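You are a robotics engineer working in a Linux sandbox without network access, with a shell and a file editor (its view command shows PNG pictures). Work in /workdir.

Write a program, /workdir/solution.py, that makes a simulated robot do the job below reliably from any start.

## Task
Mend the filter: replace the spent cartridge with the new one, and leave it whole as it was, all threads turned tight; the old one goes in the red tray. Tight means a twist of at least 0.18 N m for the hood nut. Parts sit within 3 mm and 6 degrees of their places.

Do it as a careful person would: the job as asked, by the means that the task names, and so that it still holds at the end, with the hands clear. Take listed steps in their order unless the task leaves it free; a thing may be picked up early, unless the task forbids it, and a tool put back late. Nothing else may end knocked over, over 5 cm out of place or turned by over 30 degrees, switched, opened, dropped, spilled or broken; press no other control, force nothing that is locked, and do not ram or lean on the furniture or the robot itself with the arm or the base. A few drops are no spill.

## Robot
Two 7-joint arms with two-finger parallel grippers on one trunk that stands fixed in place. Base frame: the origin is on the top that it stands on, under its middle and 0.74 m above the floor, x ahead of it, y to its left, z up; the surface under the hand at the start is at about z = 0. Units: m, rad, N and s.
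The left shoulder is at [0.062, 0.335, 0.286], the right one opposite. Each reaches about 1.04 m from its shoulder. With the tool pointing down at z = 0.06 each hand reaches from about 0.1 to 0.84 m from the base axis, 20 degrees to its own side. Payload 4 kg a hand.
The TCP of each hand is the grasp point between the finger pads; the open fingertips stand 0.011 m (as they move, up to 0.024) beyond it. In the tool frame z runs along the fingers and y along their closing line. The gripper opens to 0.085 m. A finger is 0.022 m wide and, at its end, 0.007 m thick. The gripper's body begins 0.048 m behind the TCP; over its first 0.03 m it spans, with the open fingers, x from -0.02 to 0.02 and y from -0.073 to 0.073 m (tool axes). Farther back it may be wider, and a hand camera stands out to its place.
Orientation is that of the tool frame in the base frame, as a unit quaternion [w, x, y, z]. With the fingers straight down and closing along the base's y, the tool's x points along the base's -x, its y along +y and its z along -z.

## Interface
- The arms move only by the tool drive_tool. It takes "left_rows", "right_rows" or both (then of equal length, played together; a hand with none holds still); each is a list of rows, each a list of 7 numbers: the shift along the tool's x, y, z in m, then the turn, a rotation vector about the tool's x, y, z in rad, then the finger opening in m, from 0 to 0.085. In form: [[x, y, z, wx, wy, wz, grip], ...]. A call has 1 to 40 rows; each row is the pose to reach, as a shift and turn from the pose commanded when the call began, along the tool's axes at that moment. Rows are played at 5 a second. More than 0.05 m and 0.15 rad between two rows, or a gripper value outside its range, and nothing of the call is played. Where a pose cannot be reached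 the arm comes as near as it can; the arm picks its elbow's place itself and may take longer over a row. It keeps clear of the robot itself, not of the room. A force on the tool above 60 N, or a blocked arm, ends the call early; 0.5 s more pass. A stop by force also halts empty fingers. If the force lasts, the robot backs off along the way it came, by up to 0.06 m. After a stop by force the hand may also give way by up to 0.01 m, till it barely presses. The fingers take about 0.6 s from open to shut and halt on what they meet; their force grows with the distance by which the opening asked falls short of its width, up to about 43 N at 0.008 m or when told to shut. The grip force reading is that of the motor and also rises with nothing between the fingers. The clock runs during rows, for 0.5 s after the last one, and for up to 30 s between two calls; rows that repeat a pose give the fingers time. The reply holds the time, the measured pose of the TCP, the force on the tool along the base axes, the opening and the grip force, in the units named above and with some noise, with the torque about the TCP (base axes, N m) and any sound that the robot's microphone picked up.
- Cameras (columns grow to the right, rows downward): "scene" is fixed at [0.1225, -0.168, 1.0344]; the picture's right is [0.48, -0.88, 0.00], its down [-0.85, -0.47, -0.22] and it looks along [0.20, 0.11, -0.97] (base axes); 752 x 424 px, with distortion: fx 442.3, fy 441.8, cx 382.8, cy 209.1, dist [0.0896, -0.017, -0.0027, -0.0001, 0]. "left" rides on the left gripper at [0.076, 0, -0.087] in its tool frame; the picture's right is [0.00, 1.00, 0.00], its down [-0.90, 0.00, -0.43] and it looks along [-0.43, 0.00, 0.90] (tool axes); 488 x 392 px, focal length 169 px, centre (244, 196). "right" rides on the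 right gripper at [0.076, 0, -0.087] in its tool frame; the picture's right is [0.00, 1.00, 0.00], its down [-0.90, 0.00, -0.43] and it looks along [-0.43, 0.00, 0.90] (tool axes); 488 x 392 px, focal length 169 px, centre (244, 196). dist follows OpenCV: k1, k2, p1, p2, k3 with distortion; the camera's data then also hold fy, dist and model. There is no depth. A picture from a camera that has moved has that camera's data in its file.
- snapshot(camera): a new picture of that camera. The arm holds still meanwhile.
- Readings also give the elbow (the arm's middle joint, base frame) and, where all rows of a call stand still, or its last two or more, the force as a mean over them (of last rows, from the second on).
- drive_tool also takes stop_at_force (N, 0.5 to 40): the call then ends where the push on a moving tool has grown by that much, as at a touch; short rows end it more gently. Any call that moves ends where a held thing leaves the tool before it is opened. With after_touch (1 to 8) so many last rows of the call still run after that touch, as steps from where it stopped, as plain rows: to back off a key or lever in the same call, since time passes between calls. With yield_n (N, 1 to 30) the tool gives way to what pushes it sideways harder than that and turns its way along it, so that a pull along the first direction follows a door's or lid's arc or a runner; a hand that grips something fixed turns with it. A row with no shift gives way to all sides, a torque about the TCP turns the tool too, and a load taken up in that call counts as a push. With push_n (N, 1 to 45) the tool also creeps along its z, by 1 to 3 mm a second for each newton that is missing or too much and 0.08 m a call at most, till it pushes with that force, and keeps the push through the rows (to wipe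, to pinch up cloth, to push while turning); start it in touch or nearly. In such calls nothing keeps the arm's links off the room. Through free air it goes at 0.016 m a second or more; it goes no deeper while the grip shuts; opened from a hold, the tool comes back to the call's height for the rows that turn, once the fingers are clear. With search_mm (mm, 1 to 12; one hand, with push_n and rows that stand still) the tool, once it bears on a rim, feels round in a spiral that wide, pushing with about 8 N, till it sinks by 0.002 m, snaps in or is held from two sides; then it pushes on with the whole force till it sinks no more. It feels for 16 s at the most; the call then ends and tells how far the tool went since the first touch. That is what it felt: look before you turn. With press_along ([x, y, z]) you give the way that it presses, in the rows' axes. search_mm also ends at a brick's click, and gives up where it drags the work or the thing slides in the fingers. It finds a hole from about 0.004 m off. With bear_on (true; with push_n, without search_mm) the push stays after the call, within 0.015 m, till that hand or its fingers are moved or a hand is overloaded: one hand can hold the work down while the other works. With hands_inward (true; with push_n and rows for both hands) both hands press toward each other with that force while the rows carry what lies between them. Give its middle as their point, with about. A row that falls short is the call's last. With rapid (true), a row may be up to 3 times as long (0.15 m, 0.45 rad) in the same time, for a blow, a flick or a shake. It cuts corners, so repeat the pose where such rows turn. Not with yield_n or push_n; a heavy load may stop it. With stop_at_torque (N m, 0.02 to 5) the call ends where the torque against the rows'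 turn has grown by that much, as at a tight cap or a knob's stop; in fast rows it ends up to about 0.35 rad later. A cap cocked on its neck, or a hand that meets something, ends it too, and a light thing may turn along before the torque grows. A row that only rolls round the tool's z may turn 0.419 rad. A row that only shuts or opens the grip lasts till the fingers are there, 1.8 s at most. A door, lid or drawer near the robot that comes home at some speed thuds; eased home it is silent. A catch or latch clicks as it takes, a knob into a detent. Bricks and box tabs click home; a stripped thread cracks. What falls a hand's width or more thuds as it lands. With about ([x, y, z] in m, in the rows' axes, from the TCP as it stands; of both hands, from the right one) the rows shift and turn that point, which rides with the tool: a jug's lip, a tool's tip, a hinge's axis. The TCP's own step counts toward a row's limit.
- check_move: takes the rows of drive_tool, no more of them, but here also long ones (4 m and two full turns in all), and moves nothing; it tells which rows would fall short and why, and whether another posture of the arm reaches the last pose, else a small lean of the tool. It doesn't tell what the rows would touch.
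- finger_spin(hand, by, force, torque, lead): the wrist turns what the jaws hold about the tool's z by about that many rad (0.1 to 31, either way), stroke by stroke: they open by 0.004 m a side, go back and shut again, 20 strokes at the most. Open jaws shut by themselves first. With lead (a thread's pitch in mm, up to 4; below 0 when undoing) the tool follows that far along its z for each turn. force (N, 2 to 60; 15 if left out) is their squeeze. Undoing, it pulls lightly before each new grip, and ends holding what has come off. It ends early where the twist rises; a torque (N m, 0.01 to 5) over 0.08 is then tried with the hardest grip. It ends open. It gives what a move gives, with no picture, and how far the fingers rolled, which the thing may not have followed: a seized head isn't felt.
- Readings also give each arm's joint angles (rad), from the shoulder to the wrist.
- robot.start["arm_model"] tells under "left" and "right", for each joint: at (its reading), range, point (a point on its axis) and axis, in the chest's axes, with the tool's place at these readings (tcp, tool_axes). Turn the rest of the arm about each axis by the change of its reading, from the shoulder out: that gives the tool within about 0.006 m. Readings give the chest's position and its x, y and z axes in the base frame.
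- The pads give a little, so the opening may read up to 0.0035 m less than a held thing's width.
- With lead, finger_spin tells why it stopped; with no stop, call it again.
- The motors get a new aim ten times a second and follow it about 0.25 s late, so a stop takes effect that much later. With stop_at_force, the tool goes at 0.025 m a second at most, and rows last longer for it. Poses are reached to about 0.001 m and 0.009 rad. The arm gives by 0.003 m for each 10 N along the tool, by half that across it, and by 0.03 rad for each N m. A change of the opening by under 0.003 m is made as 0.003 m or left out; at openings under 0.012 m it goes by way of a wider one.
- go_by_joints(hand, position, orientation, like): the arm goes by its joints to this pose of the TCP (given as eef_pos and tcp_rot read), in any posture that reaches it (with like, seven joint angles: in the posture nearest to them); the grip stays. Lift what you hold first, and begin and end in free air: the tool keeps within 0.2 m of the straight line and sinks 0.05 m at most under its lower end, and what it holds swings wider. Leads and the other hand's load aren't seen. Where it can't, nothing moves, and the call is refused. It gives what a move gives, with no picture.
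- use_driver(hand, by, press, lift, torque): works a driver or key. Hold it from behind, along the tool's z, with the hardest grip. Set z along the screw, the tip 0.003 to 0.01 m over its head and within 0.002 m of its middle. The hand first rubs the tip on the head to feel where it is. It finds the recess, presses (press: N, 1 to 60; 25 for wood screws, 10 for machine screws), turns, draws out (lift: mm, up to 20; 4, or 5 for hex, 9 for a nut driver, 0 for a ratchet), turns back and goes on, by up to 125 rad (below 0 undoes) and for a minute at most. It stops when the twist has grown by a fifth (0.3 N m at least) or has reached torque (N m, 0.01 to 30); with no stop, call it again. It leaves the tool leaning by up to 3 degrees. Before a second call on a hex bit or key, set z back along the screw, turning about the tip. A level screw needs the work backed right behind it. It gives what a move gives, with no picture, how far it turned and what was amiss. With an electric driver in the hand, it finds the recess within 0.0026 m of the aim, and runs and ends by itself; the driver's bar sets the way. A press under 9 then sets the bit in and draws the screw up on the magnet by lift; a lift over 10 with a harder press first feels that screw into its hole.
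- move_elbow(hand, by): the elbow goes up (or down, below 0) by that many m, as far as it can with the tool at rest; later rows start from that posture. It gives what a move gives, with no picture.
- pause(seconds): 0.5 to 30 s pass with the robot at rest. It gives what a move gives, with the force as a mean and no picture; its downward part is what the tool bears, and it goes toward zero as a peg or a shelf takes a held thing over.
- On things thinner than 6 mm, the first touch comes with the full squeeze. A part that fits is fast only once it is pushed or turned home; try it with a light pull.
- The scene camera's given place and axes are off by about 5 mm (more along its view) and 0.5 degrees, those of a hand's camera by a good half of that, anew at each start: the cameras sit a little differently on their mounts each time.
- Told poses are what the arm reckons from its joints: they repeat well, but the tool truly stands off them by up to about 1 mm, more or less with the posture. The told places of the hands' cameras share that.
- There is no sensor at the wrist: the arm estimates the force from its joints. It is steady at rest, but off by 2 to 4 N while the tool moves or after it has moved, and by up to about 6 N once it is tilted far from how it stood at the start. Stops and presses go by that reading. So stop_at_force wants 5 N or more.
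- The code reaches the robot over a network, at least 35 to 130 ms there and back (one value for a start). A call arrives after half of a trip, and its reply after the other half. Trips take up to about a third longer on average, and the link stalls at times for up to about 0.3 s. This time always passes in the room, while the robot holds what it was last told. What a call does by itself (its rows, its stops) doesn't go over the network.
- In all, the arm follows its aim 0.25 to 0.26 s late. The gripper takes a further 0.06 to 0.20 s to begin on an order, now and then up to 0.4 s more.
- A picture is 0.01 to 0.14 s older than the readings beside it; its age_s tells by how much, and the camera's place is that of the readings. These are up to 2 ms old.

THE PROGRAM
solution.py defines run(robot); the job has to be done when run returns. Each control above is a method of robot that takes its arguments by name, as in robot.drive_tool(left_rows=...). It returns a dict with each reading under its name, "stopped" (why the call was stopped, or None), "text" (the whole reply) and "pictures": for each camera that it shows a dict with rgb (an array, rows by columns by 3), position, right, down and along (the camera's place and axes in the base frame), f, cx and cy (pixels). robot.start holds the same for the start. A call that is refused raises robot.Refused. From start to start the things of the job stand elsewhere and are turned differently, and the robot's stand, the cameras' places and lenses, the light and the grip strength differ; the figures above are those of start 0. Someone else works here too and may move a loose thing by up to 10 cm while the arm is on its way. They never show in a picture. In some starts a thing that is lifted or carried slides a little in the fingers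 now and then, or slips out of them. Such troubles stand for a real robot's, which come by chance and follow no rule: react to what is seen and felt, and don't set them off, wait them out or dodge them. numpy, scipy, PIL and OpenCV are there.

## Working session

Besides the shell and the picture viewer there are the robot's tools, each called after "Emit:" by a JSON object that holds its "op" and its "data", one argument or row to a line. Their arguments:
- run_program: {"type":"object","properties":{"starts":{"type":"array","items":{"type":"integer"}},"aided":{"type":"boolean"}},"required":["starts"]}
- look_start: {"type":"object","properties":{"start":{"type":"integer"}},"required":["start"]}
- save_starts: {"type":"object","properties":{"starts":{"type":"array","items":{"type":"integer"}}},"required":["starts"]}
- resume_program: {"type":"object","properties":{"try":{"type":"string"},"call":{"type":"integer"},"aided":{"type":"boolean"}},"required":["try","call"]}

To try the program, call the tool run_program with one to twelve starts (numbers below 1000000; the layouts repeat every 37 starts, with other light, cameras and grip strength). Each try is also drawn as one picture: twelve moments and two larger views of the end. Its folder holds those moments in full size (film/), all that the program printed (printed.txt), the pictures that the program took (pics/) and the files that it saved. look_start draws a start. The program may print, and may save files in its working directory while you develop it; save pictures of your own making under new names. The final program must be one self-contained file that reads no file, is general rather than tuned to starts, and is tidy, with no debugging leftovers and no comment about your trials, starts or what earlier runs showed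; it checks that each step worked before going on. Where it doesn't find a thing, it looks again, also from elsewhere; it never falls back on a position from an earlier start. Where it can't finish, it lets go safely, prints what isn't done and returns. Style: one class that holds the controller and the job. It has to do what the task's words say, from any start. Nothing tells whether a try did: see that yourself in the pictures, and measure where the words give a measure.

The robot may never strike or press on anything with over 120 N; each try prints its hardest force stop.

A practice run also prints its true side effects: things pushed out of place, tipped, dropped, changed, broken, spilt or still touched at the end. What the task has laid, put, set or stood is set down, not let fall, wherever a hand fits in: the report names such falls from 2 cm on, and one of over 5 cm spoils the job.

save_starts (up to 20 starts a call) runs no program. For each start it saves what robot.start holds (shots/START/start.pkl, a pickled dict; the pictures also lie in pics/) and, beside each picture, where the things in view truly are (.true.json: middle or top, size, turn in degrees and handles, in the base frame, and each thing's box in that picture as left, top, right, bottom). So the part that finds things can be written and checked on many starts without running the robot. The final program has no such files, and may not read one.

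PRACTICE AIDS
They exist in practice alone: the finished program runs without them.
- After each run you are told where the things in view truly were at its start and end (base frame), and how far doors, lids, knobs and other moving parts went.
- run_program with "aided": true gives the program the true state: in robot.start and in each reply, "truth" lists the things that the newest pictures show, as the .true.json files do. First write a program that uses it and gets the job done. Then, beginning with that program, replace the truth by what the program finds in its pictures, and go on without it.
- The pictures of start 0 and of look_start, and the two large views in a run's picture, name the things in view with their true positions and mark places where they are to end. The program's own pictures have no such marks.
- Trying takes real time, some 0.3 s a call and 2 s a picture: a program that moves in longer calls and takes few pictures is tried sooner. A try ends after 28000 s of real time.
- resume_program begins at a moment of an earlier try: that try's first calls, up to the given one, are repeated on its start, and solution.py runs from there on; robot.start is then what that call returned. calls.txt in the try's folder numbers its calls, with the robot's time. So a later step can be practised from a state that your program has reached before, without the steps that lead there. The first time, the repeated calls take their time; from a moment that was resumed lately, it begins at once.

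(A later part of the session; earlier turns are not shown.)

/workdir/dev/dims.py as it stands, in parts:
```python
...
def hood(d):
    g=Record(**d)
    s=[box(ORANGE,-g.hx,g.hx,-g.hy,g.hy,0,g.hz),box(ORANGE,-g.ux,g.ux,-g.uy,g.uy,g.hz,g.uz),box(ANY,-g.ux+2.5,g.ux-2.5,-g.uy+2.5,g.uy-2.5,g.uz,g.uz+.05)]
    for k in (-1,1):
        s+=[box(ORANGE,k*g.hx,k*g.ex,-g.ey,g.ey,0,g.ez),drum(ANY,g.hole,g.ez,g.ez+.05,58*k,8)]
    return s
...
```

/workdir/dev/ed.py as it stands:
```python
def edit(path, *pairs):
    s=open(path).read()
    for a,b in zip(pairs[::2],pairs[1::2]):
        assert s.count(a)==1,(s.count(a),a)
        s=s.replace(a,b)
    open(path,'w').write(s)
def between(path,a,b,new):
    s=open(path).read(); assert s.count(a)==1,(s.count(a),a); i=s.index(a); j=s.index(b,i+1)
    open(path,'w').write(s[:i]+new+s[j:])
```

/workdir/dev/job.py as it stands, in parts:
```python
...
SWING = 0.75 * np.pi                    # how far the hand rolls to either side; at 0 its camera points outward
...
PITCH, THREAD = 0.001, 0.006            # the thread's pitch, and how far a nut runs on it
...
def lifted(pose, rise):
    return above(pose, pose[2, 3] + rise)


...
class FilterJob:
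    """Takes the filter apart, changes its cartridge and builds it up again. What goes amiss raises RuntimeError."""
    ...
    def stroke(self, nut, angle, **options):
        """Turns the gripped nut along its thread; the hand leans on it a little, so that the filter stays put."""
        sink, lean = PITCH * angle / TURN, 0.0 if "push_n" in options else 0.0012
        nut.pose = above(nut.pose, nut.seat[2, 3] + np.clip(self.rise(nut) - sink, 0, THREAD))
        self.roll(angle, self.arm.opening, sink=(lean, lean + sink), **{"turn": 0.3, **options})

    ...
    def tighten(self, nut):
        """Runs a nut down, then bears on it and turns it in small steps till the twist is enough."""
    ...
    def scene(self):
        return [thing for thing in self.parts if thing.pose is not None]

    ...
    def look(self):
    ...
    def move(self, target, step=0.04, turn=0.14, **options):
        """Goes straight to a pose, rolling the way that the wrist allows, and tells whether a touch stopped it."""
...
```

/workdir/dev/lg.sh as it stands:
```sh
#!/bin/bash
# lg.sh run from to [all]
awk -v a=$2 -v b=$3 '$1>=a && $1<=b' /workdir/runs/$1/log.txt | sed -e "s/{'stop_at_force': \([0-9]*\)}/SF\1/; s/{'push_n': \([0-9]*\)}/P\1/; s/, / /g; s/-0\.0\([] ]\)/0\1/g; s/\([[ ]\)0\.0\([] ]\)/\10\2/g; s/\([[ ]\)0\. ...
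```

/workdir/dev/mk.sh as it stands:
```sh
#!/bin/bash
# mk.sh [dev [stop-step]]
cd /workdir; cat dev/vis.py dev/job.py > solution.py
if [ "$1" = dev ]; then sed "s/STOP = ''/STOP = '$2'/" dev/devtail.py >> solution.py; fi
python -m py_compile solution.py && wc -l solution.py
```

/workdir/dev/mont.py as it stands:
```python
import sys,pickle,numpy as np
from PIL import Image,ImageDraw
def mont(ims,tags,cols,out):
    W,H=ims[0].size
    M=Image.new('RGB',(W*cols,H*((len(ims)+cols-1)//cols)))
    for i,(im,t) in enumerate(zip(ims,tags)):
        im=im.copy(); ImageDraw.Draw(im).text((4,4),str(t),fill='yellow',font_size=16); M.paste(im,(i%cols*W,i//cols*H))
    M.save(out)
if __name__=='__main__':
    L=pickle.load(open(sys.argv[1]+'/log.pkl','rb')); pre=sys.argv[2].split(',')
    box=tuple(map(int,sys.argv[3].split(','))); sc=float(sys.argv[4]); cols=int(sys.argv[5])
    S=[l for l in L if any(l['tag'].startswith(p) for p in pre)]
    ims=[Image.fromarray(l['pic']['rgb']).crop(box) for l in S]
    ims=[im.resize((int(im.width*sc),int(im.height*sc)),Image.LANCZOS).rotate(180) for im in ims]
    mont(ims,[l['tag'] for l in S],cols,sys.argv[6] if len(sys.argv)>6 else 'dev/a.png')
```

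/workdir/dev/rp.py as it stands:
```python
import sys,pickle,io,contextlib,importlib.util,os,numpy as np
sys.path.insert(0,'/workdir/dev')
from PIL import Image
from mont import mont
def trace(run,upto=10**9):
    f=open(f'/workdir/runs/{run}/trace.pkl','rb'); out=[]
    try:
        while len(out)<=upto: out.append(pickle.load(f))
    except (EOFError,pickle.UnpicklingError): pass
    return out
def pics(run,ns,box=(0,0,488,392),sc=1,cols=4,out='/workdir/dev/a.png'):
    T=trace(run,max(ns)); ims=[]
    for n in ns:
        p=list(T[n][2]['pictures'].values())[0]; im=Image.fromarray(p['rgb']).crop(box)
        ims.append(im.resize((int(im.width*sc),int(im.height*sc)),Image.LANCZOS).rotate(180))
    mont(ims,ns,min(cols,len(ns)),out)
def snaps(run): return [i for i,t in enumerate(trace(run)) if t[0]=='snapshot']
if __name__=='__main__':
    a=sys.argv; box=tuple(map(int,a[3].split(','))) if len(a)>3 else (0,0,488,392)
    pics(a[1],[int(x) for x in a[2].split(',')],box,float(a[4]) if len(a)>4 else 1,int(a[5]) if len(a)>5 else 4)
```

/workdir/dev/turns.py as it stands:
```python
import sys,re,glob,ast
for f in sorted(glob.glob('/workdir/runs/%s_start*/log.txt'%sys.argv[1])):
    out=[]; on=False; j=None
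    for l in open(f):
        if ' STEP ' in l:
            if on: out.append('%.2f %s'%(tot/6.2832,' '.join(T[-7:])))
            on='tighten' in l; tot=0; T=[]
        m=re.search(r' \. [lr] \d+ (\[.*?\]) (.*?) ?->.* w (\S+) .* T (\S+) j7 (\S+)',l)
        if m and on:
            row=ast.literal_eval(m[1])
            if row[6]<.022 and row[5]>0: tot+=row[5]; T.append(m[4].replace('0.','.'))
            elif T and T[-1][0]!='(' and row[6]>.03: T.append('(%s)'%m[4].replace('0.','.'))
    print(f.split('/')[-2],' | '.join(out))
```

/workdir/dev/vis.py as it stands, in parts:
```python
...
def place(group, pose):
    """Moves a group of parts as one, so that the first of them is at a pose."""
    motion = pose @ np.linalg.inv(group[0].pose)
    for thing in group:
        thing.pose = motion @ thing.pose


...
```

View /workdir/runs/026_start6/film.png

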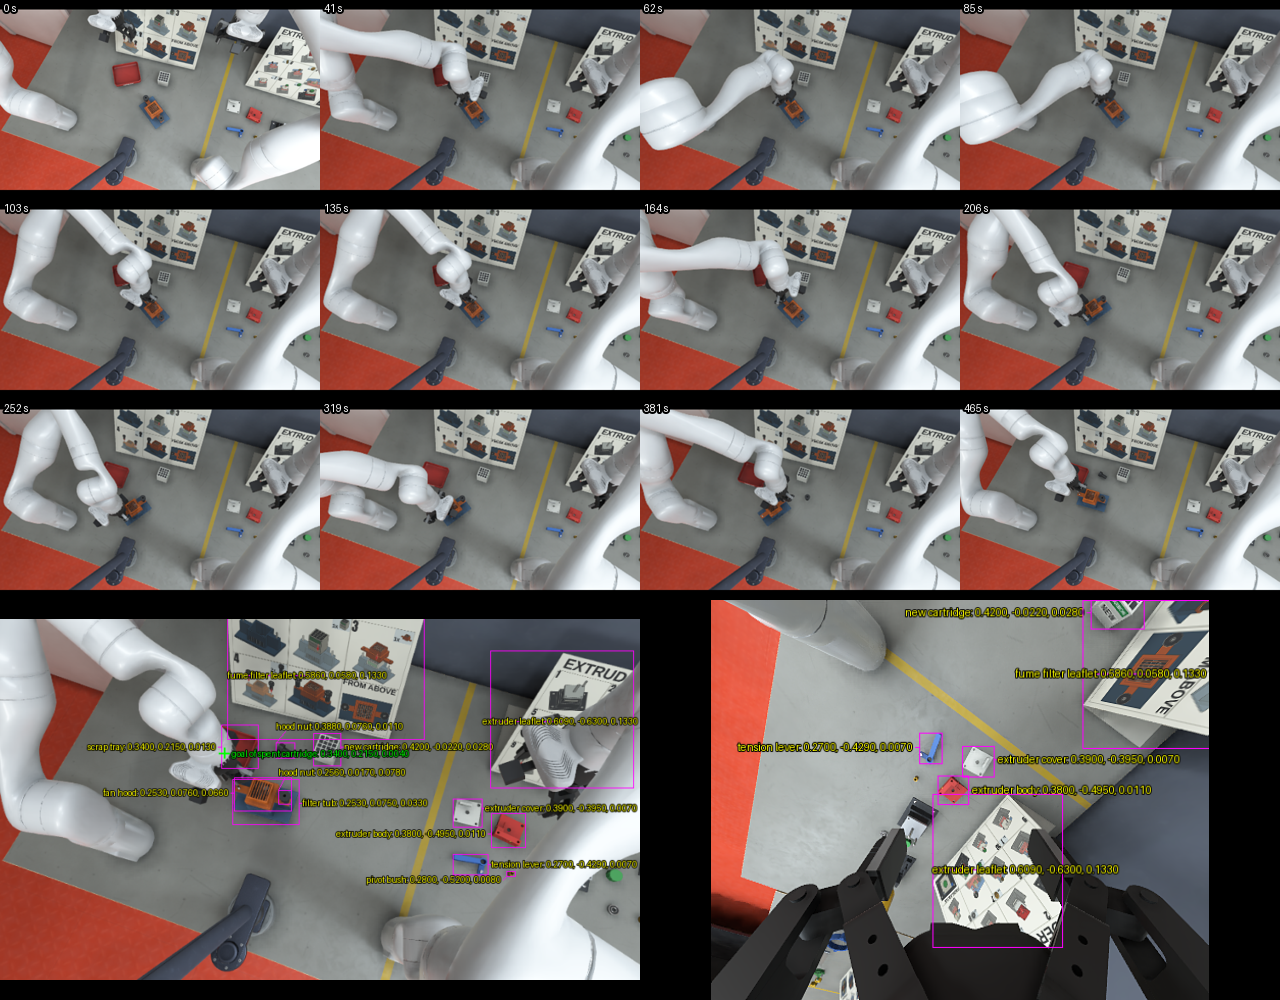

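```bash
cd /workdir && cat > dev/tr.py <<'EOF'
"""tr.py run from to name... : truth at each snapshot"""
import sys; sys.path.insert(0,'/workdir/dev')
from rp import trace
run,a,b=sys.argv[1],int(sys.argv[2]),int(sys.argv[3]); T=trace(run,b)
for n in range(a,min(b+1,len(T))):
    if T[n][0]!='snapshot': continue
    tr=T[n][2]['truth']; tr=tr['things'] if isinstance(tr,dict) else tr
    print(n,' | '.join('%s %s %s %s'%(t['name'][-3:],[round(x*1e3) for x in t.get('centre',t.get('top'))],round(t['yaw']),t.get('tilt')) for t in sorted(tr,key=lambda t:t['name']) if any(k in t['name'] for k in sys.argv[4:]) and 'leaflet' not in t['name']))
EOF
python dev/tr.py 026_start6 14 130 nut tub;  W=170 dev/lg.sh 026_start6 76 125 all | sed 's/@.*//' | grep -v gauge
```

```text
14 tub [232, -45, 33] -124 0 | nut [264, 4, 72] -124 0 | nut [200, -93, 72] -124 0
16 tub [232, -45, 33] -124 0 | nut [264, 4, 72] -124 0 | nut [200, -93, 72] -124 0
18 tub [232, -45, 33] -124 0 | nut [264, 4, 72] -124 0 | nut [200, -93, 72] -124 0
23 tub [232, -45, 33] -124 0 | nut [264, 4, 73] -78 0 | nut [199, -93, 72] -124 0
28 tub [232, -44, 33] -122 0 | nut [263, 5, 73] -169 0 | nut [202, -93, 72] -122 0
33 tub [233, -43, 33] -120 0 | nut [263, 7, 74] 100 0 | nut [204, -93, 72] -120 0
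38 tub [234, -43, 33] -120 0 | nut [263, 8, 75] 10 0 | nut [205, -93, 72] -120 0
43 tub [234, -42, 33] -120 0 | nut [263, 8, 76] -80 0 | nut [205, -92, 72] -120 0
48 tub [234, -41, 33] -119 0 | nut [263, 9, 76] -170 0 | nut [206, -92, 72] -119 0
53 tub [235, -41, 33] -119 0 | nut [263, 9, 77] 100 0 | nut [206, -92, 72] -119 0
58 tub [235, -41, 33] -119 0 | nut [263, 9, 78] 10 0 | nut [207, -92, 72] -119 0
63 tub [235, -41, 33] -119 0 | nut [263, 10, 78] -80 0 | nut [208, -92, 72] -119 0
68 tub [235, -41, 33] -119 0 | nut [263, 10, 91] -170 0 | nut [208, -92, 72] -119 0
75 tub [232, -40, 33] -116 0 | nut [258, 12, 78] -168 0 | nut [207, -92, 72] -116 0
78 tub [232, -40, 33] -116 0 | nut [258, 12, 78] -168 0 | nut [207, -92, 72] -116 0
80 tub [232, -40, 33] -116 0 | nut [258, 12, 78] -168 0 | nut [207, -92, 72] -116 0
85 tub [209, 45, 33] 147 0 | nut [257, 13, 78] 98 0 | nut [160, 77, 72] 147 0
88 tub [209, 45, 33] 147 0 | nut [257, 13, 78] 98 0 | nut [160, 77, 72] 147 0
90 tub [209, 45, 33] 147 0 | nut [257, 13, 78] 98 0 | nut [160, 77, 72] 147 0
92 tub [209, 45, 33] 147 0 | nut [257, 13, 78] 98 0 | nut [160, 77, 72] 147 0
97 tub [209, 45, 33] 147 0 | nut [257, 13, 78] 98 0 | nut [160, 77, 73] 52 0
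102 tub [209, 46, 44] 147 1 | nut [258, 14, 89] 98 1 | nut [161, 77, 86] -46 1
109 tub [209, 46, 33] 147 0 | nut [257, 14, 78] 98 0 | nut [160, 77, 74] -46 0
111 tub [209, 46, 33] 147 0 | nut [257, 14, 78] 98 0 | nut [160, 77, 74] -46 0
113 tub [209, 46, 33] 147 0 | nut [257, 14, 78] 98 0 | nut [160, 77, 74] -46 0
118 tub [209, 46, 33] 147 0 | nut [257, 15, 78] 98 0 | nut [160, 78, 75] -136 0
123 tub [209, 46, 33] 147 0 | nut [257, 15, 78] 98 0 | nut [160, 78, 75] 134 0
128 tub [208, 47, 44] 147 1 | nut [257, 15, 89] 98 1 | nut [160, 78, 88] 44 0
76 169.2 . l 2 [.0058 .0011 .0001 -.0004 .0019 .0103 .0378] -> [.2575 .0121 .1427] w .0377 g .1 F [1.0 -2.1 .4] T -.14 j7 2.225 
77 170.2 . l 2 [0 .0001 .0002 .0007 .0011 -.0003 .0378] SF10 -> [.2575 .0121 .1425] w .0377 g 0 F [1.0 -2.1 .6] T -.15 j7 2.239 
79 172.8 . l 9 [0 .0003 .0352 -.0007 -.0011 -.0011 .0378] SF10 -> [.2574 .0123 .107] w .0377 g 0 F [.2 -1.1 2.0] T -.13 j7 2.208 
81 174.1 . l 2 [-.0002 0 -.0005 -.0007 -.0011 -.0003 .0378] -> [.2577 .0121 .1081] w .0377 g 0 F [.3 -1.0 1.7] T -.19 j7 2.208 
82 175.3 . l 1 [0 0 0 0 0 0 .021] -> [.2579 .0122 .108] w .0244 g 16.0 F [.1 -1.2 1.9] T -.08 j7 2.196 
83 179.6 . l 16 [0 0 .0004 0 0 -4.7124 .021] -> [.2569 .0124 .1079] w .0244 g 20.4 F [-1.2 .1 0] T -.26 j7 -1.44 
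84 184.1 . l 13 [0 0 0 0 0 4.7168 .0378] -> [.2579 .0125 .1074] w .0383 g .2 F [.6 -1.9 1.8] T -.1 j7 1.358 
85 184.1 spot 0 False [.11] tub [232.5 -38.7 33.0] -115.1 tilt0.0 f0.03 ERR [23.5 -83.7 0] yaw 147.0 tilt 0 
85 184.1 spot .06 True [.92] tub [208.6 45.9 33.0] -33.1 tilt0.0 f0.84 ERR [-.4 .9 0] yaw 147.0 tilt 0 
86 186.4 . l 4 [-.0002 .0002 -.0329 0 .0014 .0036 .0378] -> [.258 .0125 .1405] w .0383 g .1 F [1.5 -3.0 .9] T -.19 j7 1.412 
87 187.8 . l 4 [.1104 .0389 -.0036 .0007 -.0014 .1718 .0378] -> [.1601 .0774 .1439] w .0383 g 0 F [.1 -1.4 -.2] T -.3 j7 1.29 
88 187.8 spot 0 True [.92] tub [208.6 45.9 33.0] -33.1 tilt0.0 f0.64 ERR [-.4 .9 0] yaw 147.0 tilt 0 
89 189.4 . l 2 [-.0001 .0002 .0008 0 0 -.0009 .0378] SF10 -> [.1604 .0771 .1432] w .0383 g .2 F [.3 -1.4 0] T -.31 j7 1.29 
91 192.1 . l 9 [0 .0002 .035 -.0001 -.0006 -.0019 .0378] SF10 -> [.1603 .0771 .1084] w .0383 g .1 F [.3 -1.5 2.7] T .01 j7 1.208 
93 193.4 . l 2 [-.0002 -.0004 -.0002 -.0001 -.0006 -.0003 .0378] -> [.1605 .077 .1085] w .0383 g 0 F [.3 -1.5 2.8] T 0 j7 1.208 
94 194.6 . l 1 [0 0 0 0 0 0 .021] -> [.1602 .0767 .1085] w .0255 g 25.0 F [.6 -1.5 3.2] T .05 j7 1.206 
95 198.8 . l 16 [0 0 .0004 0 0 -4.7124 .021] -> [.1599 .0767 .1085] w .0252 g 22.1 F [-.4 -2.8 .2] T -.18 j7 -2.007 
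96 203.3 . l 13 [0 0 0 0 0 4.7223 .0378] -> [.1609 .0761 .1078] w .0383 g .2 F [-.3 -1.7 1.2] T -.23 j7 1.243 
98 204.6 . l 2 [0 .0001 -.0003 -.0013 -.0005 -.0091 .0378] -> [.1607 .0762 .1078] w .0383 g 0 F [-.2 -2.1 1.6] T -.17 j7 1.23 
99 205.5 . l 1 [0 0 0 0 0 0 .021] -> [.1605 .0773 .1079] w .0252 g 20.9 F [-1.0 -2.3 1.2] T -.24 j7 1.223 
100 209.7 . l 16 [0 0 .0004 0 0 -4.7124 .021] -> [.1596 .0768 .1075] w .0241 g 17.2 F [-2.1 -2.0 1.4] T -.11 j7 -2.058 
101 211.1 . l 4 [0 0 -.012 0 0 0 .021] -> [.1607 .0772 .12] w .0241 g 16.9 F [0 -2.9 -2.9] T -.35 j7 -2.096 
103 212.9 . l 5 [0 0 .012 0 0 0 .021] -> [.1605 .0773 .1085] w .0241 g 17.4 F [-1.1 -2.3 -1.8] T -.29 j7 -2.063 
104 213.9 . l 1 [0 0 0 0 0 0 .0401] -> [.1607 .0767 .108] w .0403 g .1 F [-.4 -2.3 1.3] T -.16 j7 -2.059 
105 215.2 . l 4 [-.0001 .0003 -.0325 -.0005 .0001 -.0008 .0401] -> [.1608 .0768 .1408] w .0403 g .1 F [.4 -.4 -.2] T -.28 j7 -2.159 
105 215.2 TROUBLE the nut still held its stud ['put_aside' 'pick' 'unscrew'] 
106 216.2 . l 2 [.0001 0 -.0002 0 0 0 .0401] -> [.1609 .0768 .1407] w .0403 g .3 F [.4 -.4 -.2] T -.27 j7 -2.159 
107 220.9 . l 21 [-.0003 -.0004 -.0016 -.0012 -.0011 2.7733 .0378] -> [.1604 .0768 .1423] w .0377 g 0 F [.5 -1.7 1.4] T .04 j7 .419 
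108 224.5 . l 15 [.0002 .0004 -.0011 -.0012 .0017 1.9415 .0378] -> [.1598 .0763 .1436] w .0377 g 0 F [-.8 -1.7 1.0] T -.07 j7 2.225 
109 224.5 spot 0 True [.93] tub [208.0 46.8 33.0] -32.8 tilt0.0 f0.68 ERR [-1.0 .8 0] yaw 147.0 tilt 0 
110 226.1 . l 2 [.0008 .0008 .0008 -.0003 .0013 .0004 .0378] SF10 -> [.1594 .0772 .1426] w .0377 g 0 F [-.4 -2.0 1.1] T -.09 j7 2.224 
112 228.8 . l 9 [-.0002 .0003 .035 .0004 .0018 -.0009 .0378] SF10 -> [.1594 .0776 .1072] w .0377 g 0 F [.4 -2.0 1.6] T -.09 j7 2.143 
114 230.1 . l 2 [-.0002 0 .0001 .0018 -.0004 .0002 .0378] -> [.1595 .0776 .1074] w .0377 g 0 F [.4 -2.0 1.6] T -.11 j7 2.143 
115 231.2 . l 1 [0 0 0 0 0 0 .021] -> [.1594 .0771 .1074] w .0241 g 17.3 F [.2 -2.8 1.3] T -.13 j7 2.15 
116 235.7 . l 16 [0 0 .0004 0 0 -4.7124 .021] -> [.1599 .0781 .1083] w .0241 g 16.5 F [.6 -2.6 3.7] T -.15 j7 -1.627 
117 240.1 . l 13 [0 0 0 0 0 4.7197 .0378] -> [.1598 .0768 .1069] w .0377 g .1 F [.1 -1.8 1.0] T -.09 j7 1.264 
119 241.4 . l 2 [.0002 .0007 -.0015 -.0051 -.0051 -.0116 .0378] -> [.16 .0783 .1085] w .0377 g .1 F [0 -1.2 .9] T -.16 j7 1.248 
120 242.8 . l 1 [0 0 0 0 0 0 .021] -> [.1596 .0778 .1085] w .0241 g 16.7 F [-.6 -1.6 1.0] T -.1 j7 1.246 
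121 247.0 . l 16 [0 0 .0004 0 0 -4.7124 .021] -> [.1598 .078 .1089] w .0241 g 16.4 F [0 -2.5 2.8] T -.22 j7 -2.063 
122 251.9 . l 13 [0 0 0 0 0 4.7228 .0378] -> [.1604 .0782 .1082] w .0377 g .1 F [1.4 -1.9 .1] T -.12 j7 1.086 
124 253.2 . l 2 [-.0002 .0001 -.0003 .0019 .0028 -.0095 .0378] -> [.1602 .0786 .108] w .0377 g 0 F [1.0 -1.8 -.1] T -.15 j7 1.079 
125 254.1 . l 1 [0 0 0 0 0 0 .021] -> [.1599 .0781 .108] w .0241 g 16.8 F [.4 -2.5 0] T -.09 j7 1.079 
```

```bash
cd /workdir && cat dev/mp.py; python dev/mp.py 60,100,430,392 2 2 026_start6:63 026_start6:68 026_start6:97 026_start6:102; cat dev/rp.py dev/ov.py; cat dev/o0.txt | grep -c ok; grep BAD dev/o0.txt | cut -c1-200
```

```text
"""mp.py box scale cols run:n run:n ..."""
import sys; sys.path.insert(0,'/workdir/dev')
from rp import *
box=tuple(map(int,sys.argv[1].split(','))); sc=float(sys.argv[2]); ims=[]; names=[]
for a in sys.argv[4:]:
    run,n=a.split(':'); n=int(n); T=trace(run,n+12)
    n=next(i for i in range(n,len(T)) if T[i][0]=='snapshot' and T[i][1]['camera']!='scene')
    im=Image.fromarray(list(T[n][2]['pictures'].values())[0]['rgb']).crop(box)
    ims.append(im.resize((int(im.width*sc),int(im.height*sc)),Image.LANCZOS).rotate(180)); names.append(run[4:]+':%d'%n)
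mont(ims,names,min(int(sys.argv[3]),len(ims)),'/workdir/dev/a.png')
import sys,pickle,io,contextlib,importlib.util,os,numpy as np
sys.path.insert(0,'/workdir/dev')
from PIL import Image
from mont import mont
def trace(run,upto=10**9):
    f=open(f'/workdir/runs/{run}/trace.pkl','rb'); out=[]
    try:
        while len(out)<=upto: out.append(pickle.load(f))
    except (EOFError,pickle.UnpicklingError): pass
    return out
def pics(run,ns,box=(0,0,488,392),sc=1,cols=4,out='/workdir/dev/a.png'):
    T=trace(run,max(ns)); ims=[]
    for n in ns:
        p=list(T[n][2]['pictures'].values())[0]; im=Image.fromarray(p['rgb']).crop(box)
        ims.append(im.resize((int(im.width*sc),int(im.height*sc)),Image.LANCZOS).rotate(180))
    mont(ims,ns,min(cols,len(ns)),out)
def snaps(run): return [i for i,t in enumerate(trace(run)) if t[0]=='snapshot']
if __name__=='__main__':
    a=sys.argv; box=tuple(map(int,a[3].split(','))) if len(a)>3 else (0,0,488,392)
    pics(a[1],[int(x) for x in a[2].split(',')],box,float(a[4]) if len(a)>4 else 1,int(a[5]) if len(a)>5 else 4)
import sys,pickle,numpy as np,cv2
sys.path.insert(0,'/workdir/dev')
from PIL import Image,ImageDraw
from mont import mont
def toolof(rd,h='left'):
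    from v0 import frame,Rotation
    w,x,y,z=rd[h+'_tcp_rot']; return frame(rd[h+'_eef_pos'],Rotation.from_quat([x,y,z,w]).as_matrix())
def draw(view,marks,box,sc,rot=True):
    im=Image.fromarray(np.clip(view.rgb,0,255).astype(np.uint8)).crop(box); im=im.resize((int(im.width*sc),int(im.height*sc)),Image.BICUBIC)
    d=ImageDraw.Draw(im)
    for uv,col in marks:
        for u,v in uv:
            x,y=(u+.5-box[0])*sc,(v+.5-box[1])*sc; d.rectangle([x-1,y-1,x,y],fill=col)
    return im.rotate(180) if rot else im
def loadlog(run): return pickle.load(open(f'/workdir/runs/{run}/log.pkl','rb'))
def tr(l,name):
    T=l['truth']; T=T['things'] if isinstance(T,dict) else T
    return [t for t in T if t['name']==name]
import json
def shot(s):
    st=pickle.load(open(f'/workdir/shots/{s}/start.pkl','rb'))
    T=json.load(open(f'/workdir/shots/{s}/pics/000_scene.true.json'))['things']
    return st,T
def posed(t):
    from v0 import upright,frame
    c=t.get('centre',t.get('top')); z=t.get('foot_top_z',[0])[0]
    P=upright(c[0],c[1],z,np.radians(t['yaw']))
    if 'cartridge' in t['name']: P=P@frame((0,-.002,0))
    return P
def camtool(pic):
    from v1 import frame,Rotation,spin
    axes=Rotation.from_matrix(np.array([pic['right'],pic['down'],pic['along']]).T).as_matrix()
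    return frame(pic['position'],axes)@np.linalg.inv(frame((.0763,0,-.0875),spin((-.3488,-.3487,1.5427))))
W=dict(newat=.075,newgrip=.05,newover=.05,newover2=.05,newin=.05,hoodgrip=.062,hoodover=.062,hoodin=.062,nutgrip=.024,nutover=.024,nutin=.024,nut0open=.045,nut1open=.045,oldat=.07,oldgrip=.05,oldup=.05,oldup2=.05,oldtray=.05,newleft=.07,oldleft=.07,nut0up=.024,nut1up=.024,nut0low=.024,nut1low=.024,hoodup=.062,hoodup2=.062)
94
0 nut BAD [ 0.29 -0.19] l135[1.9+1.6] lay[9.8+0.0][0.68 1.77] sl45 room[-0.02  0.06  0.06  0.02] l45[0.8+0.0] lay[1.0+0.0] 1s
1 nut BAD [ 0.21 -0.07] l90[0.9+20.4] lay[0.2+0.0] l45[0.3+0.0] lay[0.8+0.0] 1s
6 nut BAD [ 0.3  -0.18] l135[0.3+0.0] lay[5.6+0.0][0.54 1.08] sl45 room[ 0.01  0.06 -0.01  0.11] l45[1.3+0.0] lay[0.0+0.1] 2s
6 hood BAD [0.06 0.13] r45[6.8+0.0] lay[1.5+0.0] 1s
12 nut BAD [0.1  0.02] l135[1.1+0.0] lay[13.3+0.0][0.63 1.63] sl45 room[ 0.01  0.03  0.06 -0.  ] l45[3.7+0.0] lay[2.2+0.0] 1s
12 hood BAD [ 0.16 -0.24] l90[7.6+5.1] lay[0.4+0.0] l45[0.4+0.0] lay[3.2+0.0][0.72 1.87] sl33 room[0.05 0.08 0.04 0.11] 0s
12 new  BAD [ 0.29 -0.24] l135[0.3+0.4] lay[8.8+0.0][0.49 1.2 ] sl45 room[ 0.02 -0.01  0.09  0.08] l45[1.3+0.0] lay[1.8+0.0] 1s
13 nut BAD [0.11 0.09] l45[5.4+0.0] lay[0.1+0.0] 0s
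16 hood BAD [0.09 0.05] l180[7.6+0.0] lay[0.5+0.0] l135[1.1+0.0] lay[1.9+0.0] l45[2.0+0.0] lay[1.1+0.0] 1s
16 new  BAD [0.13 0.01] l90[4.6+0.0] lay[2.0+0.0] l45[0.5+0.0] lay[0.9+0.0] 0s
24 nut BAD [ 0.34 -0.02] l90[0.7+18.3] lay[0.1+0.0] l45[0.1+0.0] lay[0.8+0.0] 1s
25 nut BAD [ 0.05 -0.19] l45[7.0+0.0] lay[0.1+0.0] 0s
25 hood BAD [ 0.1  -0.18] l90[4.7+0.0] lay[0.1+0.0] l45[0.1+0.0] lay[1.1+0.0] 0s
28 nut BAD [0.2  0.12] l135[1.8+5.1] lay[0.7+0.0] l45[0.6+0.0] lay[0.2+0.0] 1s
29 nut BAD [0.38 0.43] l90[0.3+17.6] lay[0.1+0.0] l45[0.1+0.0] lay[0.1+0.0] 1s
33 nut BAD [ 0.14 -0.07] l135[4.8+0.0] lay[1.2+0.0] l45[1.1+0.0] lay[0.0+0.0] 1s
35 new  BAD [0.1 0. ] l45[10.6+0.0] lay[0.2+0.0] 0s
```

View /workdir/dev/a.png

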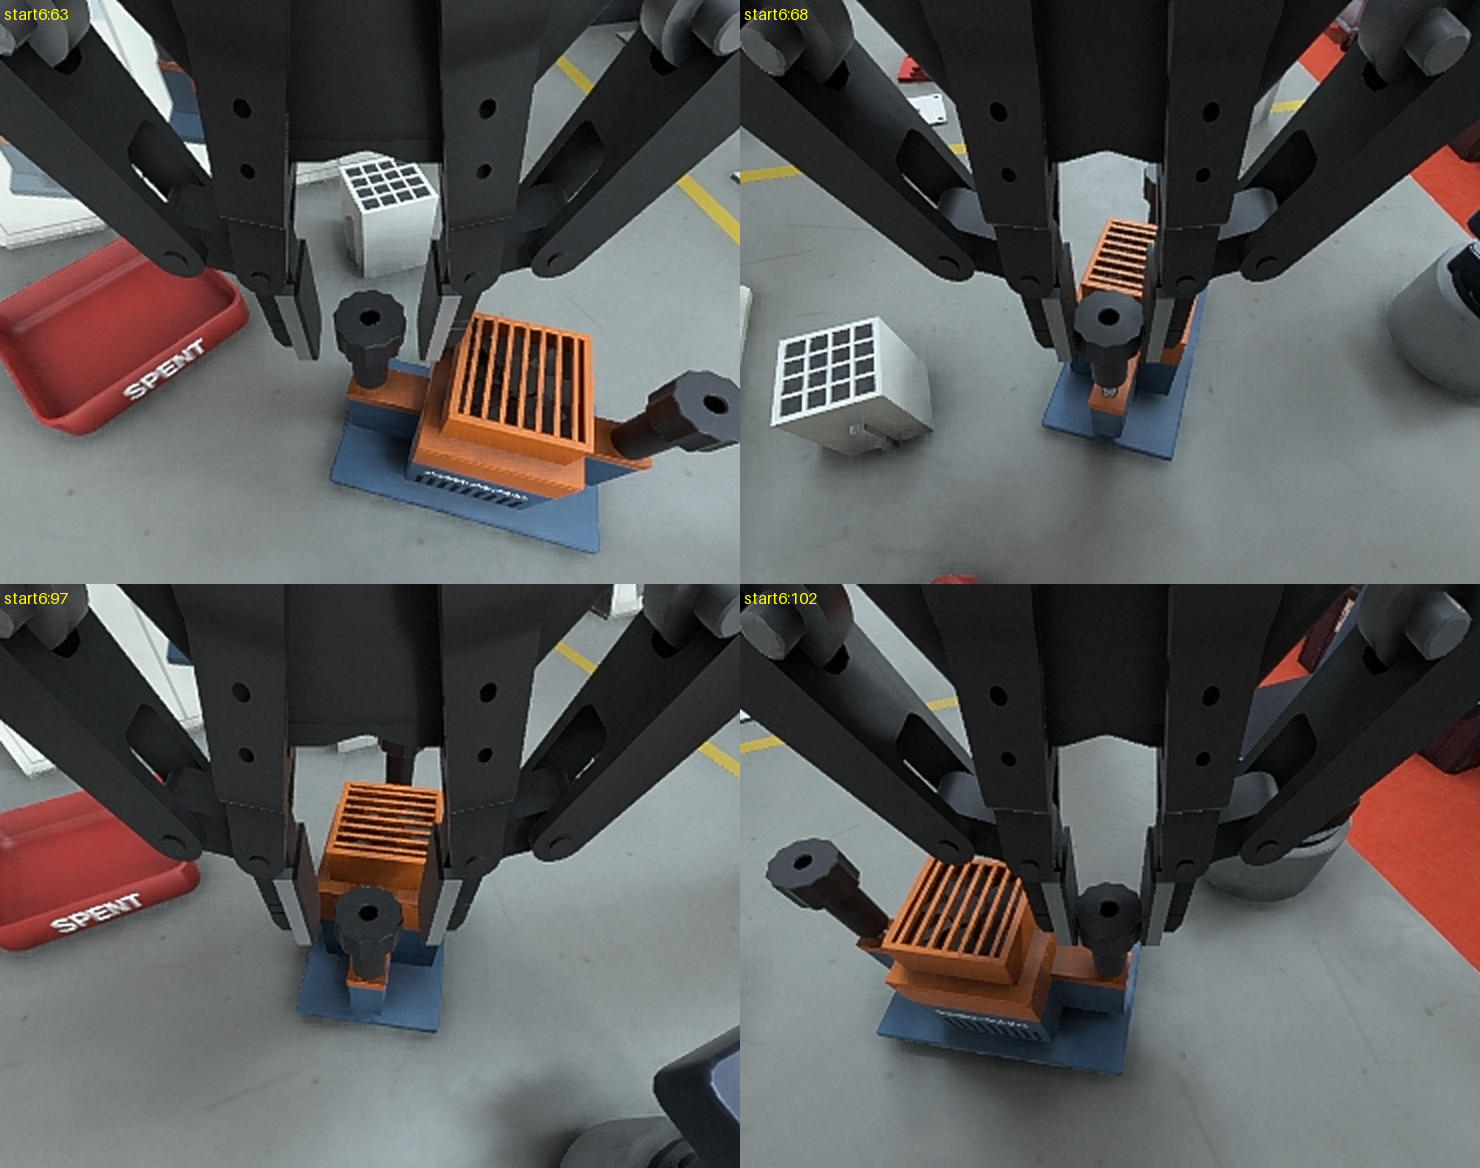

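```bash
cd /workdir && cat > dev/t30.py <<'EOF'
"""replays runs up to the lift checks: t30.py run ..."""
import sys; sys.path.insert(0,'/workdir/dev')
from rp import trace
import numpy as np
exec(open('/workdir/dev/vis.py').read()+open('/workdir/dev/job.py').read())
np.set_printoptions(precision=2,suppress=True)
class Done(Exception): pass
class Replay:
    Refused=KeyError
    def __init__(s,T): s.T=T; s.n=0; s.start=T[0][2]
    def __getattr__(s,name):
        def call(**kw):
            s.n+=1
            if s.n>=len(s.T) or s.T[s.n][0]!=name: raise Done
            return s.T[s.n][2]
        return call
_fit=fit
def fit(views,scene,movers,*a):
    if a==((6,4,3,2,1.5),):
        group=movers[0][0]; before=group[0].pose; out=[]
        for rise in (0,.012):
            place(group,lifted(before,rise)); _fit(views,scene,[(group,(.001,.001,0,0,0,.03))],(3,2,1.5)); out.append((J.hood.fitted,J.tub.fitted))
        place(group,before); _fit(views,scene,movers,*a)
        tr=J.robot.T[J.robot.n][2]['truth']; tr=tr['things'] if isinstance(tr,dict) else tr
        print(RUN,J.robot.n,'true',[t['centre'][2] for t in tr if t['name']=='filter tub'],np.array(out).ravel(),'old %.1f'%((group[0].pose-before)[2,3]*1e3),flush=True)
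        return
    _fit(views,scene,movers,*a)
if __name__=='__main__':
  for RUN in sys.argv[1:]:
    J=FilterJob(Replay(trace(RUN,175)))
    try: J.run()
    except Done: pass
EOF
(python dev/t30.py 026_start{6,0,1,2,4,5} > dev/o1.txt 2>&1 &); python dev/t30.py 026_start{8,11,13,14,15,16}; sleep 20; cat dev/o1.txt; for s in 11 5 16 8; do n=$(grep "been moved" runs/026_start$s/log.txt | head -1 | cut -d' ' -f1); W=150 dev/lg.sh 026_start$s $((n-6)) $((n+6)) | sed 's/@.*//'; echo; done
```

```text
026_start8 66 true [0.033] [0.61 0.79 0.12 0.52] old 0.3
026_start8 134 true [0.033] [0.91 0.73 0.29 0.04] old -0.3
026_start11 67 true [0.033] [0.9  0.75 0.33 0.17] old 0.5
026_start11 132 true [0.033] [0.83 0.81 0.51 0.65] old -2.1
026_start13 68 true [0.033] [0.77 0.92 0.53 0.47] old -0.2
026_start13 133 true [0.033] [0.71 0.65 0.35 0.32] old 0.8
026_start14 65 true [0.033] [0.68 0.89 0.23 0.71] old -0.0
026_start14 130 true [0.033] [0.82 0.95 0.23 0.65] old 0.2
026_start15 66 true [0.033] [0.65 0.81 0.28 0.55] old -0.3
026_start15 131 true [0.033] [0.73 0.51 0.24 0.4 ] old 0.5
026_start16 66 true [0.033] [0.76 0.77 0.2  0.33] old 0.2
026_start16 132 true [0.033] [0.7  0.66 0.19 0.48] old 0.9
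026_start6 68 true [0.033] [0.55 0.81 0.23 0.66] old 4.6
While trying to take the first nut off: the nut still held its stud
While trying to take the first nut off: the tub has been moved
026_start6 102 true [0.044] [0.19 0.63 0.76 0.68] old 5.8
While trying to take the first nut off: the nut still held its stud
026_start6 128 true [0.044] [0.27 0.54 0.78 0.73] old 5.8
While trying to take the first nut off: the nut still held its stud
026_start6 154 true [0.043] [0.34 0.53 0.77 0.7 ] old 4.9
While trying to take the first nut off: the nut still held its stud
026_start0 66 true [0.033] [0.82 0.81 0.31 0.46] old 0.0
026_start0 131 true [0.033] [0.68 0.79 0.31 0.59] old 0.4
While trying to take the hood off: the hood slipped out of the fingers
026_start1 68 true [0.033] [0.51 0.94 0.19 0.56] old 0.6
026_start1 133 true [0.033] [0.72 0.71 0.38 0.3 ] old 0.5
026_start2 68 true [0.033] [0.78 0.86 0.36 0.49] old -0.1
026_start2 134 true [0.033] [0.78 0.77 0.29 0.59] old 0.8
026_start4 68 true [0.033] [0.79 0.77 0.34 0.29] old -0.2
026_start4 133 true [0.033] [0.52 0.68 0.34 0.54] old 0.7
026_start5 68 true [0.033] [0.69 0.87 0.38 0.61] old 0.0
026_start5 133 true [0.033] [0.79 0.52 0.35 0.15] old -0.0
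227 435.1 spot 0 True [.94] tub [478.9 43.8 33.0] 6.4 tilt0.0 f0.58 ERR [.9 -.2 0] yaw 7.0 tilt 0 
227 435.1 seat True hood [478.9 43.8 66.0] 6.4 tilt0.0 f0.82 ERR [.9 -.2 0] yaw 7.0 tilt 0 
227 435.1 STEP put the first nut on 
229 437.4 spot 0 True [.83] nut [607.8 -21.8 20.5] -150.2 tilt0.0 f0.88 ERR [.8 .2 -.5] yaw 163.0 tilt 0 
231 440.6 spot 0 False [.33] nut [607.3 -22.1 20.5] -150.2 tilt0.0 f0.01 ERR [-34.7 43.9 -.5] yaw 161.0 tilt 0 
231 440.6 spot .06 True [.83] nut [642.3 -65.6 20.5] -150.6 tilt0.0 f0.94 ERR [.3 .4 -.5] yaw 161.0 tilt 0 
231 440.6 gauge nut [642.3 -65.6 20.5] -150.6 tilt0.0 f0.94 ERR [.3 .4 -.5] yaw 161.0 tilt 0 
231 440.6 TROUBLE the nut has been moved ['put_on' 'pick' 'grasp' 'reach_for' 'gauge' 'gauge'] 
234 443.8 spot 0 True [.84] nut [642.7 -65.4 20.5] -150.6 tilt0.0 f0.88 ERR [.7 .6 -.5] yaw 161.0 tilt 0 
236 447.1 gauge nut [642.9 -65.5 20.5] -150.6 tilt0.0 f0.92 ERR [.9 .5 -.5] yaw 161.0 tilt 0 

227 446.6 spot 0 True [.95] tub [335.5 -90.6 33.0] -119.4 tilt0.0 f0.62 ERR [-.5 -.6 0] yaw -119.0 tilt 0 
227 446.6 seat True hood [335.5 -90.6 66.0] 60.6 tilt0.0 f0.90 ERR [-.5 .4 0] yaw -119.0 tilt 0 
227 446.6 STEP put the first nut on 
229 449.8 spot 0 True [.88] nut [245.2 -53.8 20.5] -90.4 tilt0.0 f0.91 ERR [.2 .2 -.5] yaw 46.0 tilt 0 
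231 453.1 spot 0 False [.45] nut [244.5 -53.6 20.5] -90.4 tilt0.0 f0.00 ERR [-42.5 -63.6 -.5] yaw 43.0 tilt 0 
231 453.1 spot .06 True [.91] nut [287.3 9.8 20.5] -89.9 tilt0.0 f0.10 ERR [.3 -.2 -.5] yaw 43.0 tilt 0 
231 453.1 gauge nut [287.3 9.8 20.5] -89.9 tilt0.0 f0.10 ERR [.3 -.2 -.5] yaw 43.0 tilt 0 
231 453.1 TROUBLE the nut has been moved ['put_on' 'pick' 'grasp' 'reach_for' 'gauge' 'gauge'] 
234 456.4 spot 0 True [.88] nut [287.1 10.0 20.5] -89.8 tilt0.0 f0.90 ERR [.1 0 -.5] yaw 43.0 tilt 0 
236 459.8 gauge nut [287.3 9.7 20.5] -89.8 tilt0.0 f0.90 ERR [.3 -.3 -.5] yaw 43.0 tilt 0 

374 647.0 STEP put the second nut on 
376 650.6 spot 0 True [.87] nut [138.3 -98.8 20.5] -179.9 tilt0.0 f0.87 ERR [1.3 .2 -.5] yaw 130.0 tilt 0 
378 654.0 spot 0 False [.67] nut [138.3 -98.8 20.5] -179.9 tilt0.0 f0.00 ERR [58.3 55.2 -.5] yaw 125.0 tilt 0 
378 654.0 spot .06 True [.87] nut [80.6 -154.5 20.5] 179.9 tilt0.0 f0.00 ERR [.6 -.5 -.5] yaw 125.0 tilt 0 
378 654.0 gauge nut [80.6 -154.5 20.5] 179.9 tilt0.0 f0.00 ERR [.6 -.5 -.5] yaw 125.0 tilt 0 
378 654.0 TROUBLE the nut has been moved ['put_on' 'pick' 'grasp' 'reach_for' 'gauge' 'gauge'] 
381 657.6 spot 0 True [.93] nut [80.4 -154.3 20.5] -179.9 tilt0.0 f0.92 ERR [.4 -.3 -.5] yaw 125.0 tilt 0 
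383 660.9 gauge nut [80.3 -154.3 20.5] -180.0 tilt0.0 f0.92 ERR [.3 -.3 -.5] yaw 125.0 tilt 0 

184 373.4 spot 0 True [.96] tray [276.4 168.0 4.0] 80.4 tilt0.0 f0.24 ERR [-.6 0 0] yaw -99.0 tilt None 
184 373.4 STEP put the new cartridge in 
186 376.1 spot 0 True [.78] new c [366.5 23.2 28.0] 27.3 tilt0.0 f0.79 ERR [.5 3.2 0] yaw 117.0 tilt 0 
188 380.6 spot 0 True [.77] new c [365.9 20.6 28.0] 117.4 tilt0.0 f1.00 ERR [-.1 .6 0] yaw 117.0 tilt 0 
190 383.7 spot 0 False [.2] new c [367.0 21.0 28.0] 118.0 tilt0.0 f0.05 ERR [0 86.0 0] yaw 114.0 tilt 0 
190 383.7 spot .06 True [.62] new c [362.0 -53.9 28.0] 113.8 tilt0.0 f0.68 ERR [-5.0 11.1 0] yaw 114.0 tilt 0 
190 383.7 gauge new c [362.0 -53.9 28.0] 113.8 tilt0.0 f0.68 ERR [-5.0 11.1 0] yaw 114.0 tilt 0 
190 383.7 TROUBLE the new cartridge has been moved ['put_on' 'pick' 'grasp' 'reach_for' 'gauge' 'gauge'] 
193 389.9 spot 0 True [.77] new c [366.6 -64.5 28.0] 113.8 tilt0.0 f0.61 ERR [-.4 .5 0] yaw 114.0 tilt 0 
195 394.6 spot 0 True [.78] new c [366.7 -64.6 28.0] 113.9 tilt0.0 f0.99 ERR [-.3 .4 0] yaw 114.0 tilt 0 
```

```bash
cd /workdir && python - <<'EOF'
import sys; sys.path.insert(0,'dev')
from ed import *
J='dev/job.py'
between(J,'''        group = self.group(self.tub)
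        before = group[0].pose
''','''    def tighten(self, nut):''','''        view, group, before, shares = self.look(), self.group(self.tub), self.hood.pose, []
        for rise in (0, 0.012):
            place(group, lifted(before, rise))
            fit([view], self.scene(), [(group, (0.001, 0.001, 0, 0, 0, 0.03))], (3, 2, 1.5))
            shares.append(2 * self.hood.fitted + self.tub.fitted)
        place(group, before)
        if shares[1] > shares[0]:
            self.move(lifted(self.arm.goal, -0.012), step=0.003)
            self.held, nut.mounted, nut.pose = None, True, lifted(self.tub.pose @ nut.seat, THREAD - PITCH)
            self.stroke(nut, 2 * SWING)
            raise RuntimeError("the filter came up with the nut")

''')
EOF
dev/mk.sh dev; python dev/turns.py 026
```

```text
1566 solution.py
026_start0 6.22 .01 -.08 -.01 .15 .1 .2 (-.12) | 6.09 -.05 .14 .15 (-.05) .06 .32 (-.04)
026_start1 6.22 .0 .12 .07 .22 .22 .5 (.13) | 6.25 .14 .44 (.21) .13 .23 .42 (.12)
026_start11 6.19 (-.04) -.01 .01 .11 .02 .27 (-.07) | 6.02 -.04 .0 .1 .19 (-.02) .19 (-.16)
026_start13 6.19 .04 .04 .06 .21 (.0) .33 (-.12) | 6.09 .07 .11 .01 .22 (.12) .34 (.04)
026_start14 6.15 .17 (.09) .08 .13 .32 .51 (.18) | 6.02 .31 (.23) .22 .08 .27 .35 (.03)
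026_start15 6.19 .03 .09 .12 .41 (.22) .38 (.08) | 6.15 .16 .2 .33 .33 (.06) .29 (-.01)
026_start16 6.19 (-.16) -.1 -.11 .08 .08 .18 (-.18) | 6.05 -.07 .05 .28 (.08) .14 .25 (-.25)
026_start2 6.19 .07 .04 .1 .28 (.05) .29 (-.04) | 6.25 .12 -.12 .19 .33 (.06) .32 (.0)
026_start4 6.15 -.04 (-.08) .1 .13 .15 .23 (-.15) | 6.09 (-.07) .04 -.06 .16 (-.06) .21 (-.09)
026_start5 6.19 (-.14) -.09 -.02 -.02 .11 .25 (-.05) | 6.15 -.11 -.09 .02 -.01 .07 .29 (-.08)
026_start6 
026_start8 6.19 (.04) .04 .24 .21 .21 .43 (.02) | 6.19 (.11) .03 .15 .2 (.01) .44 (.05)
```

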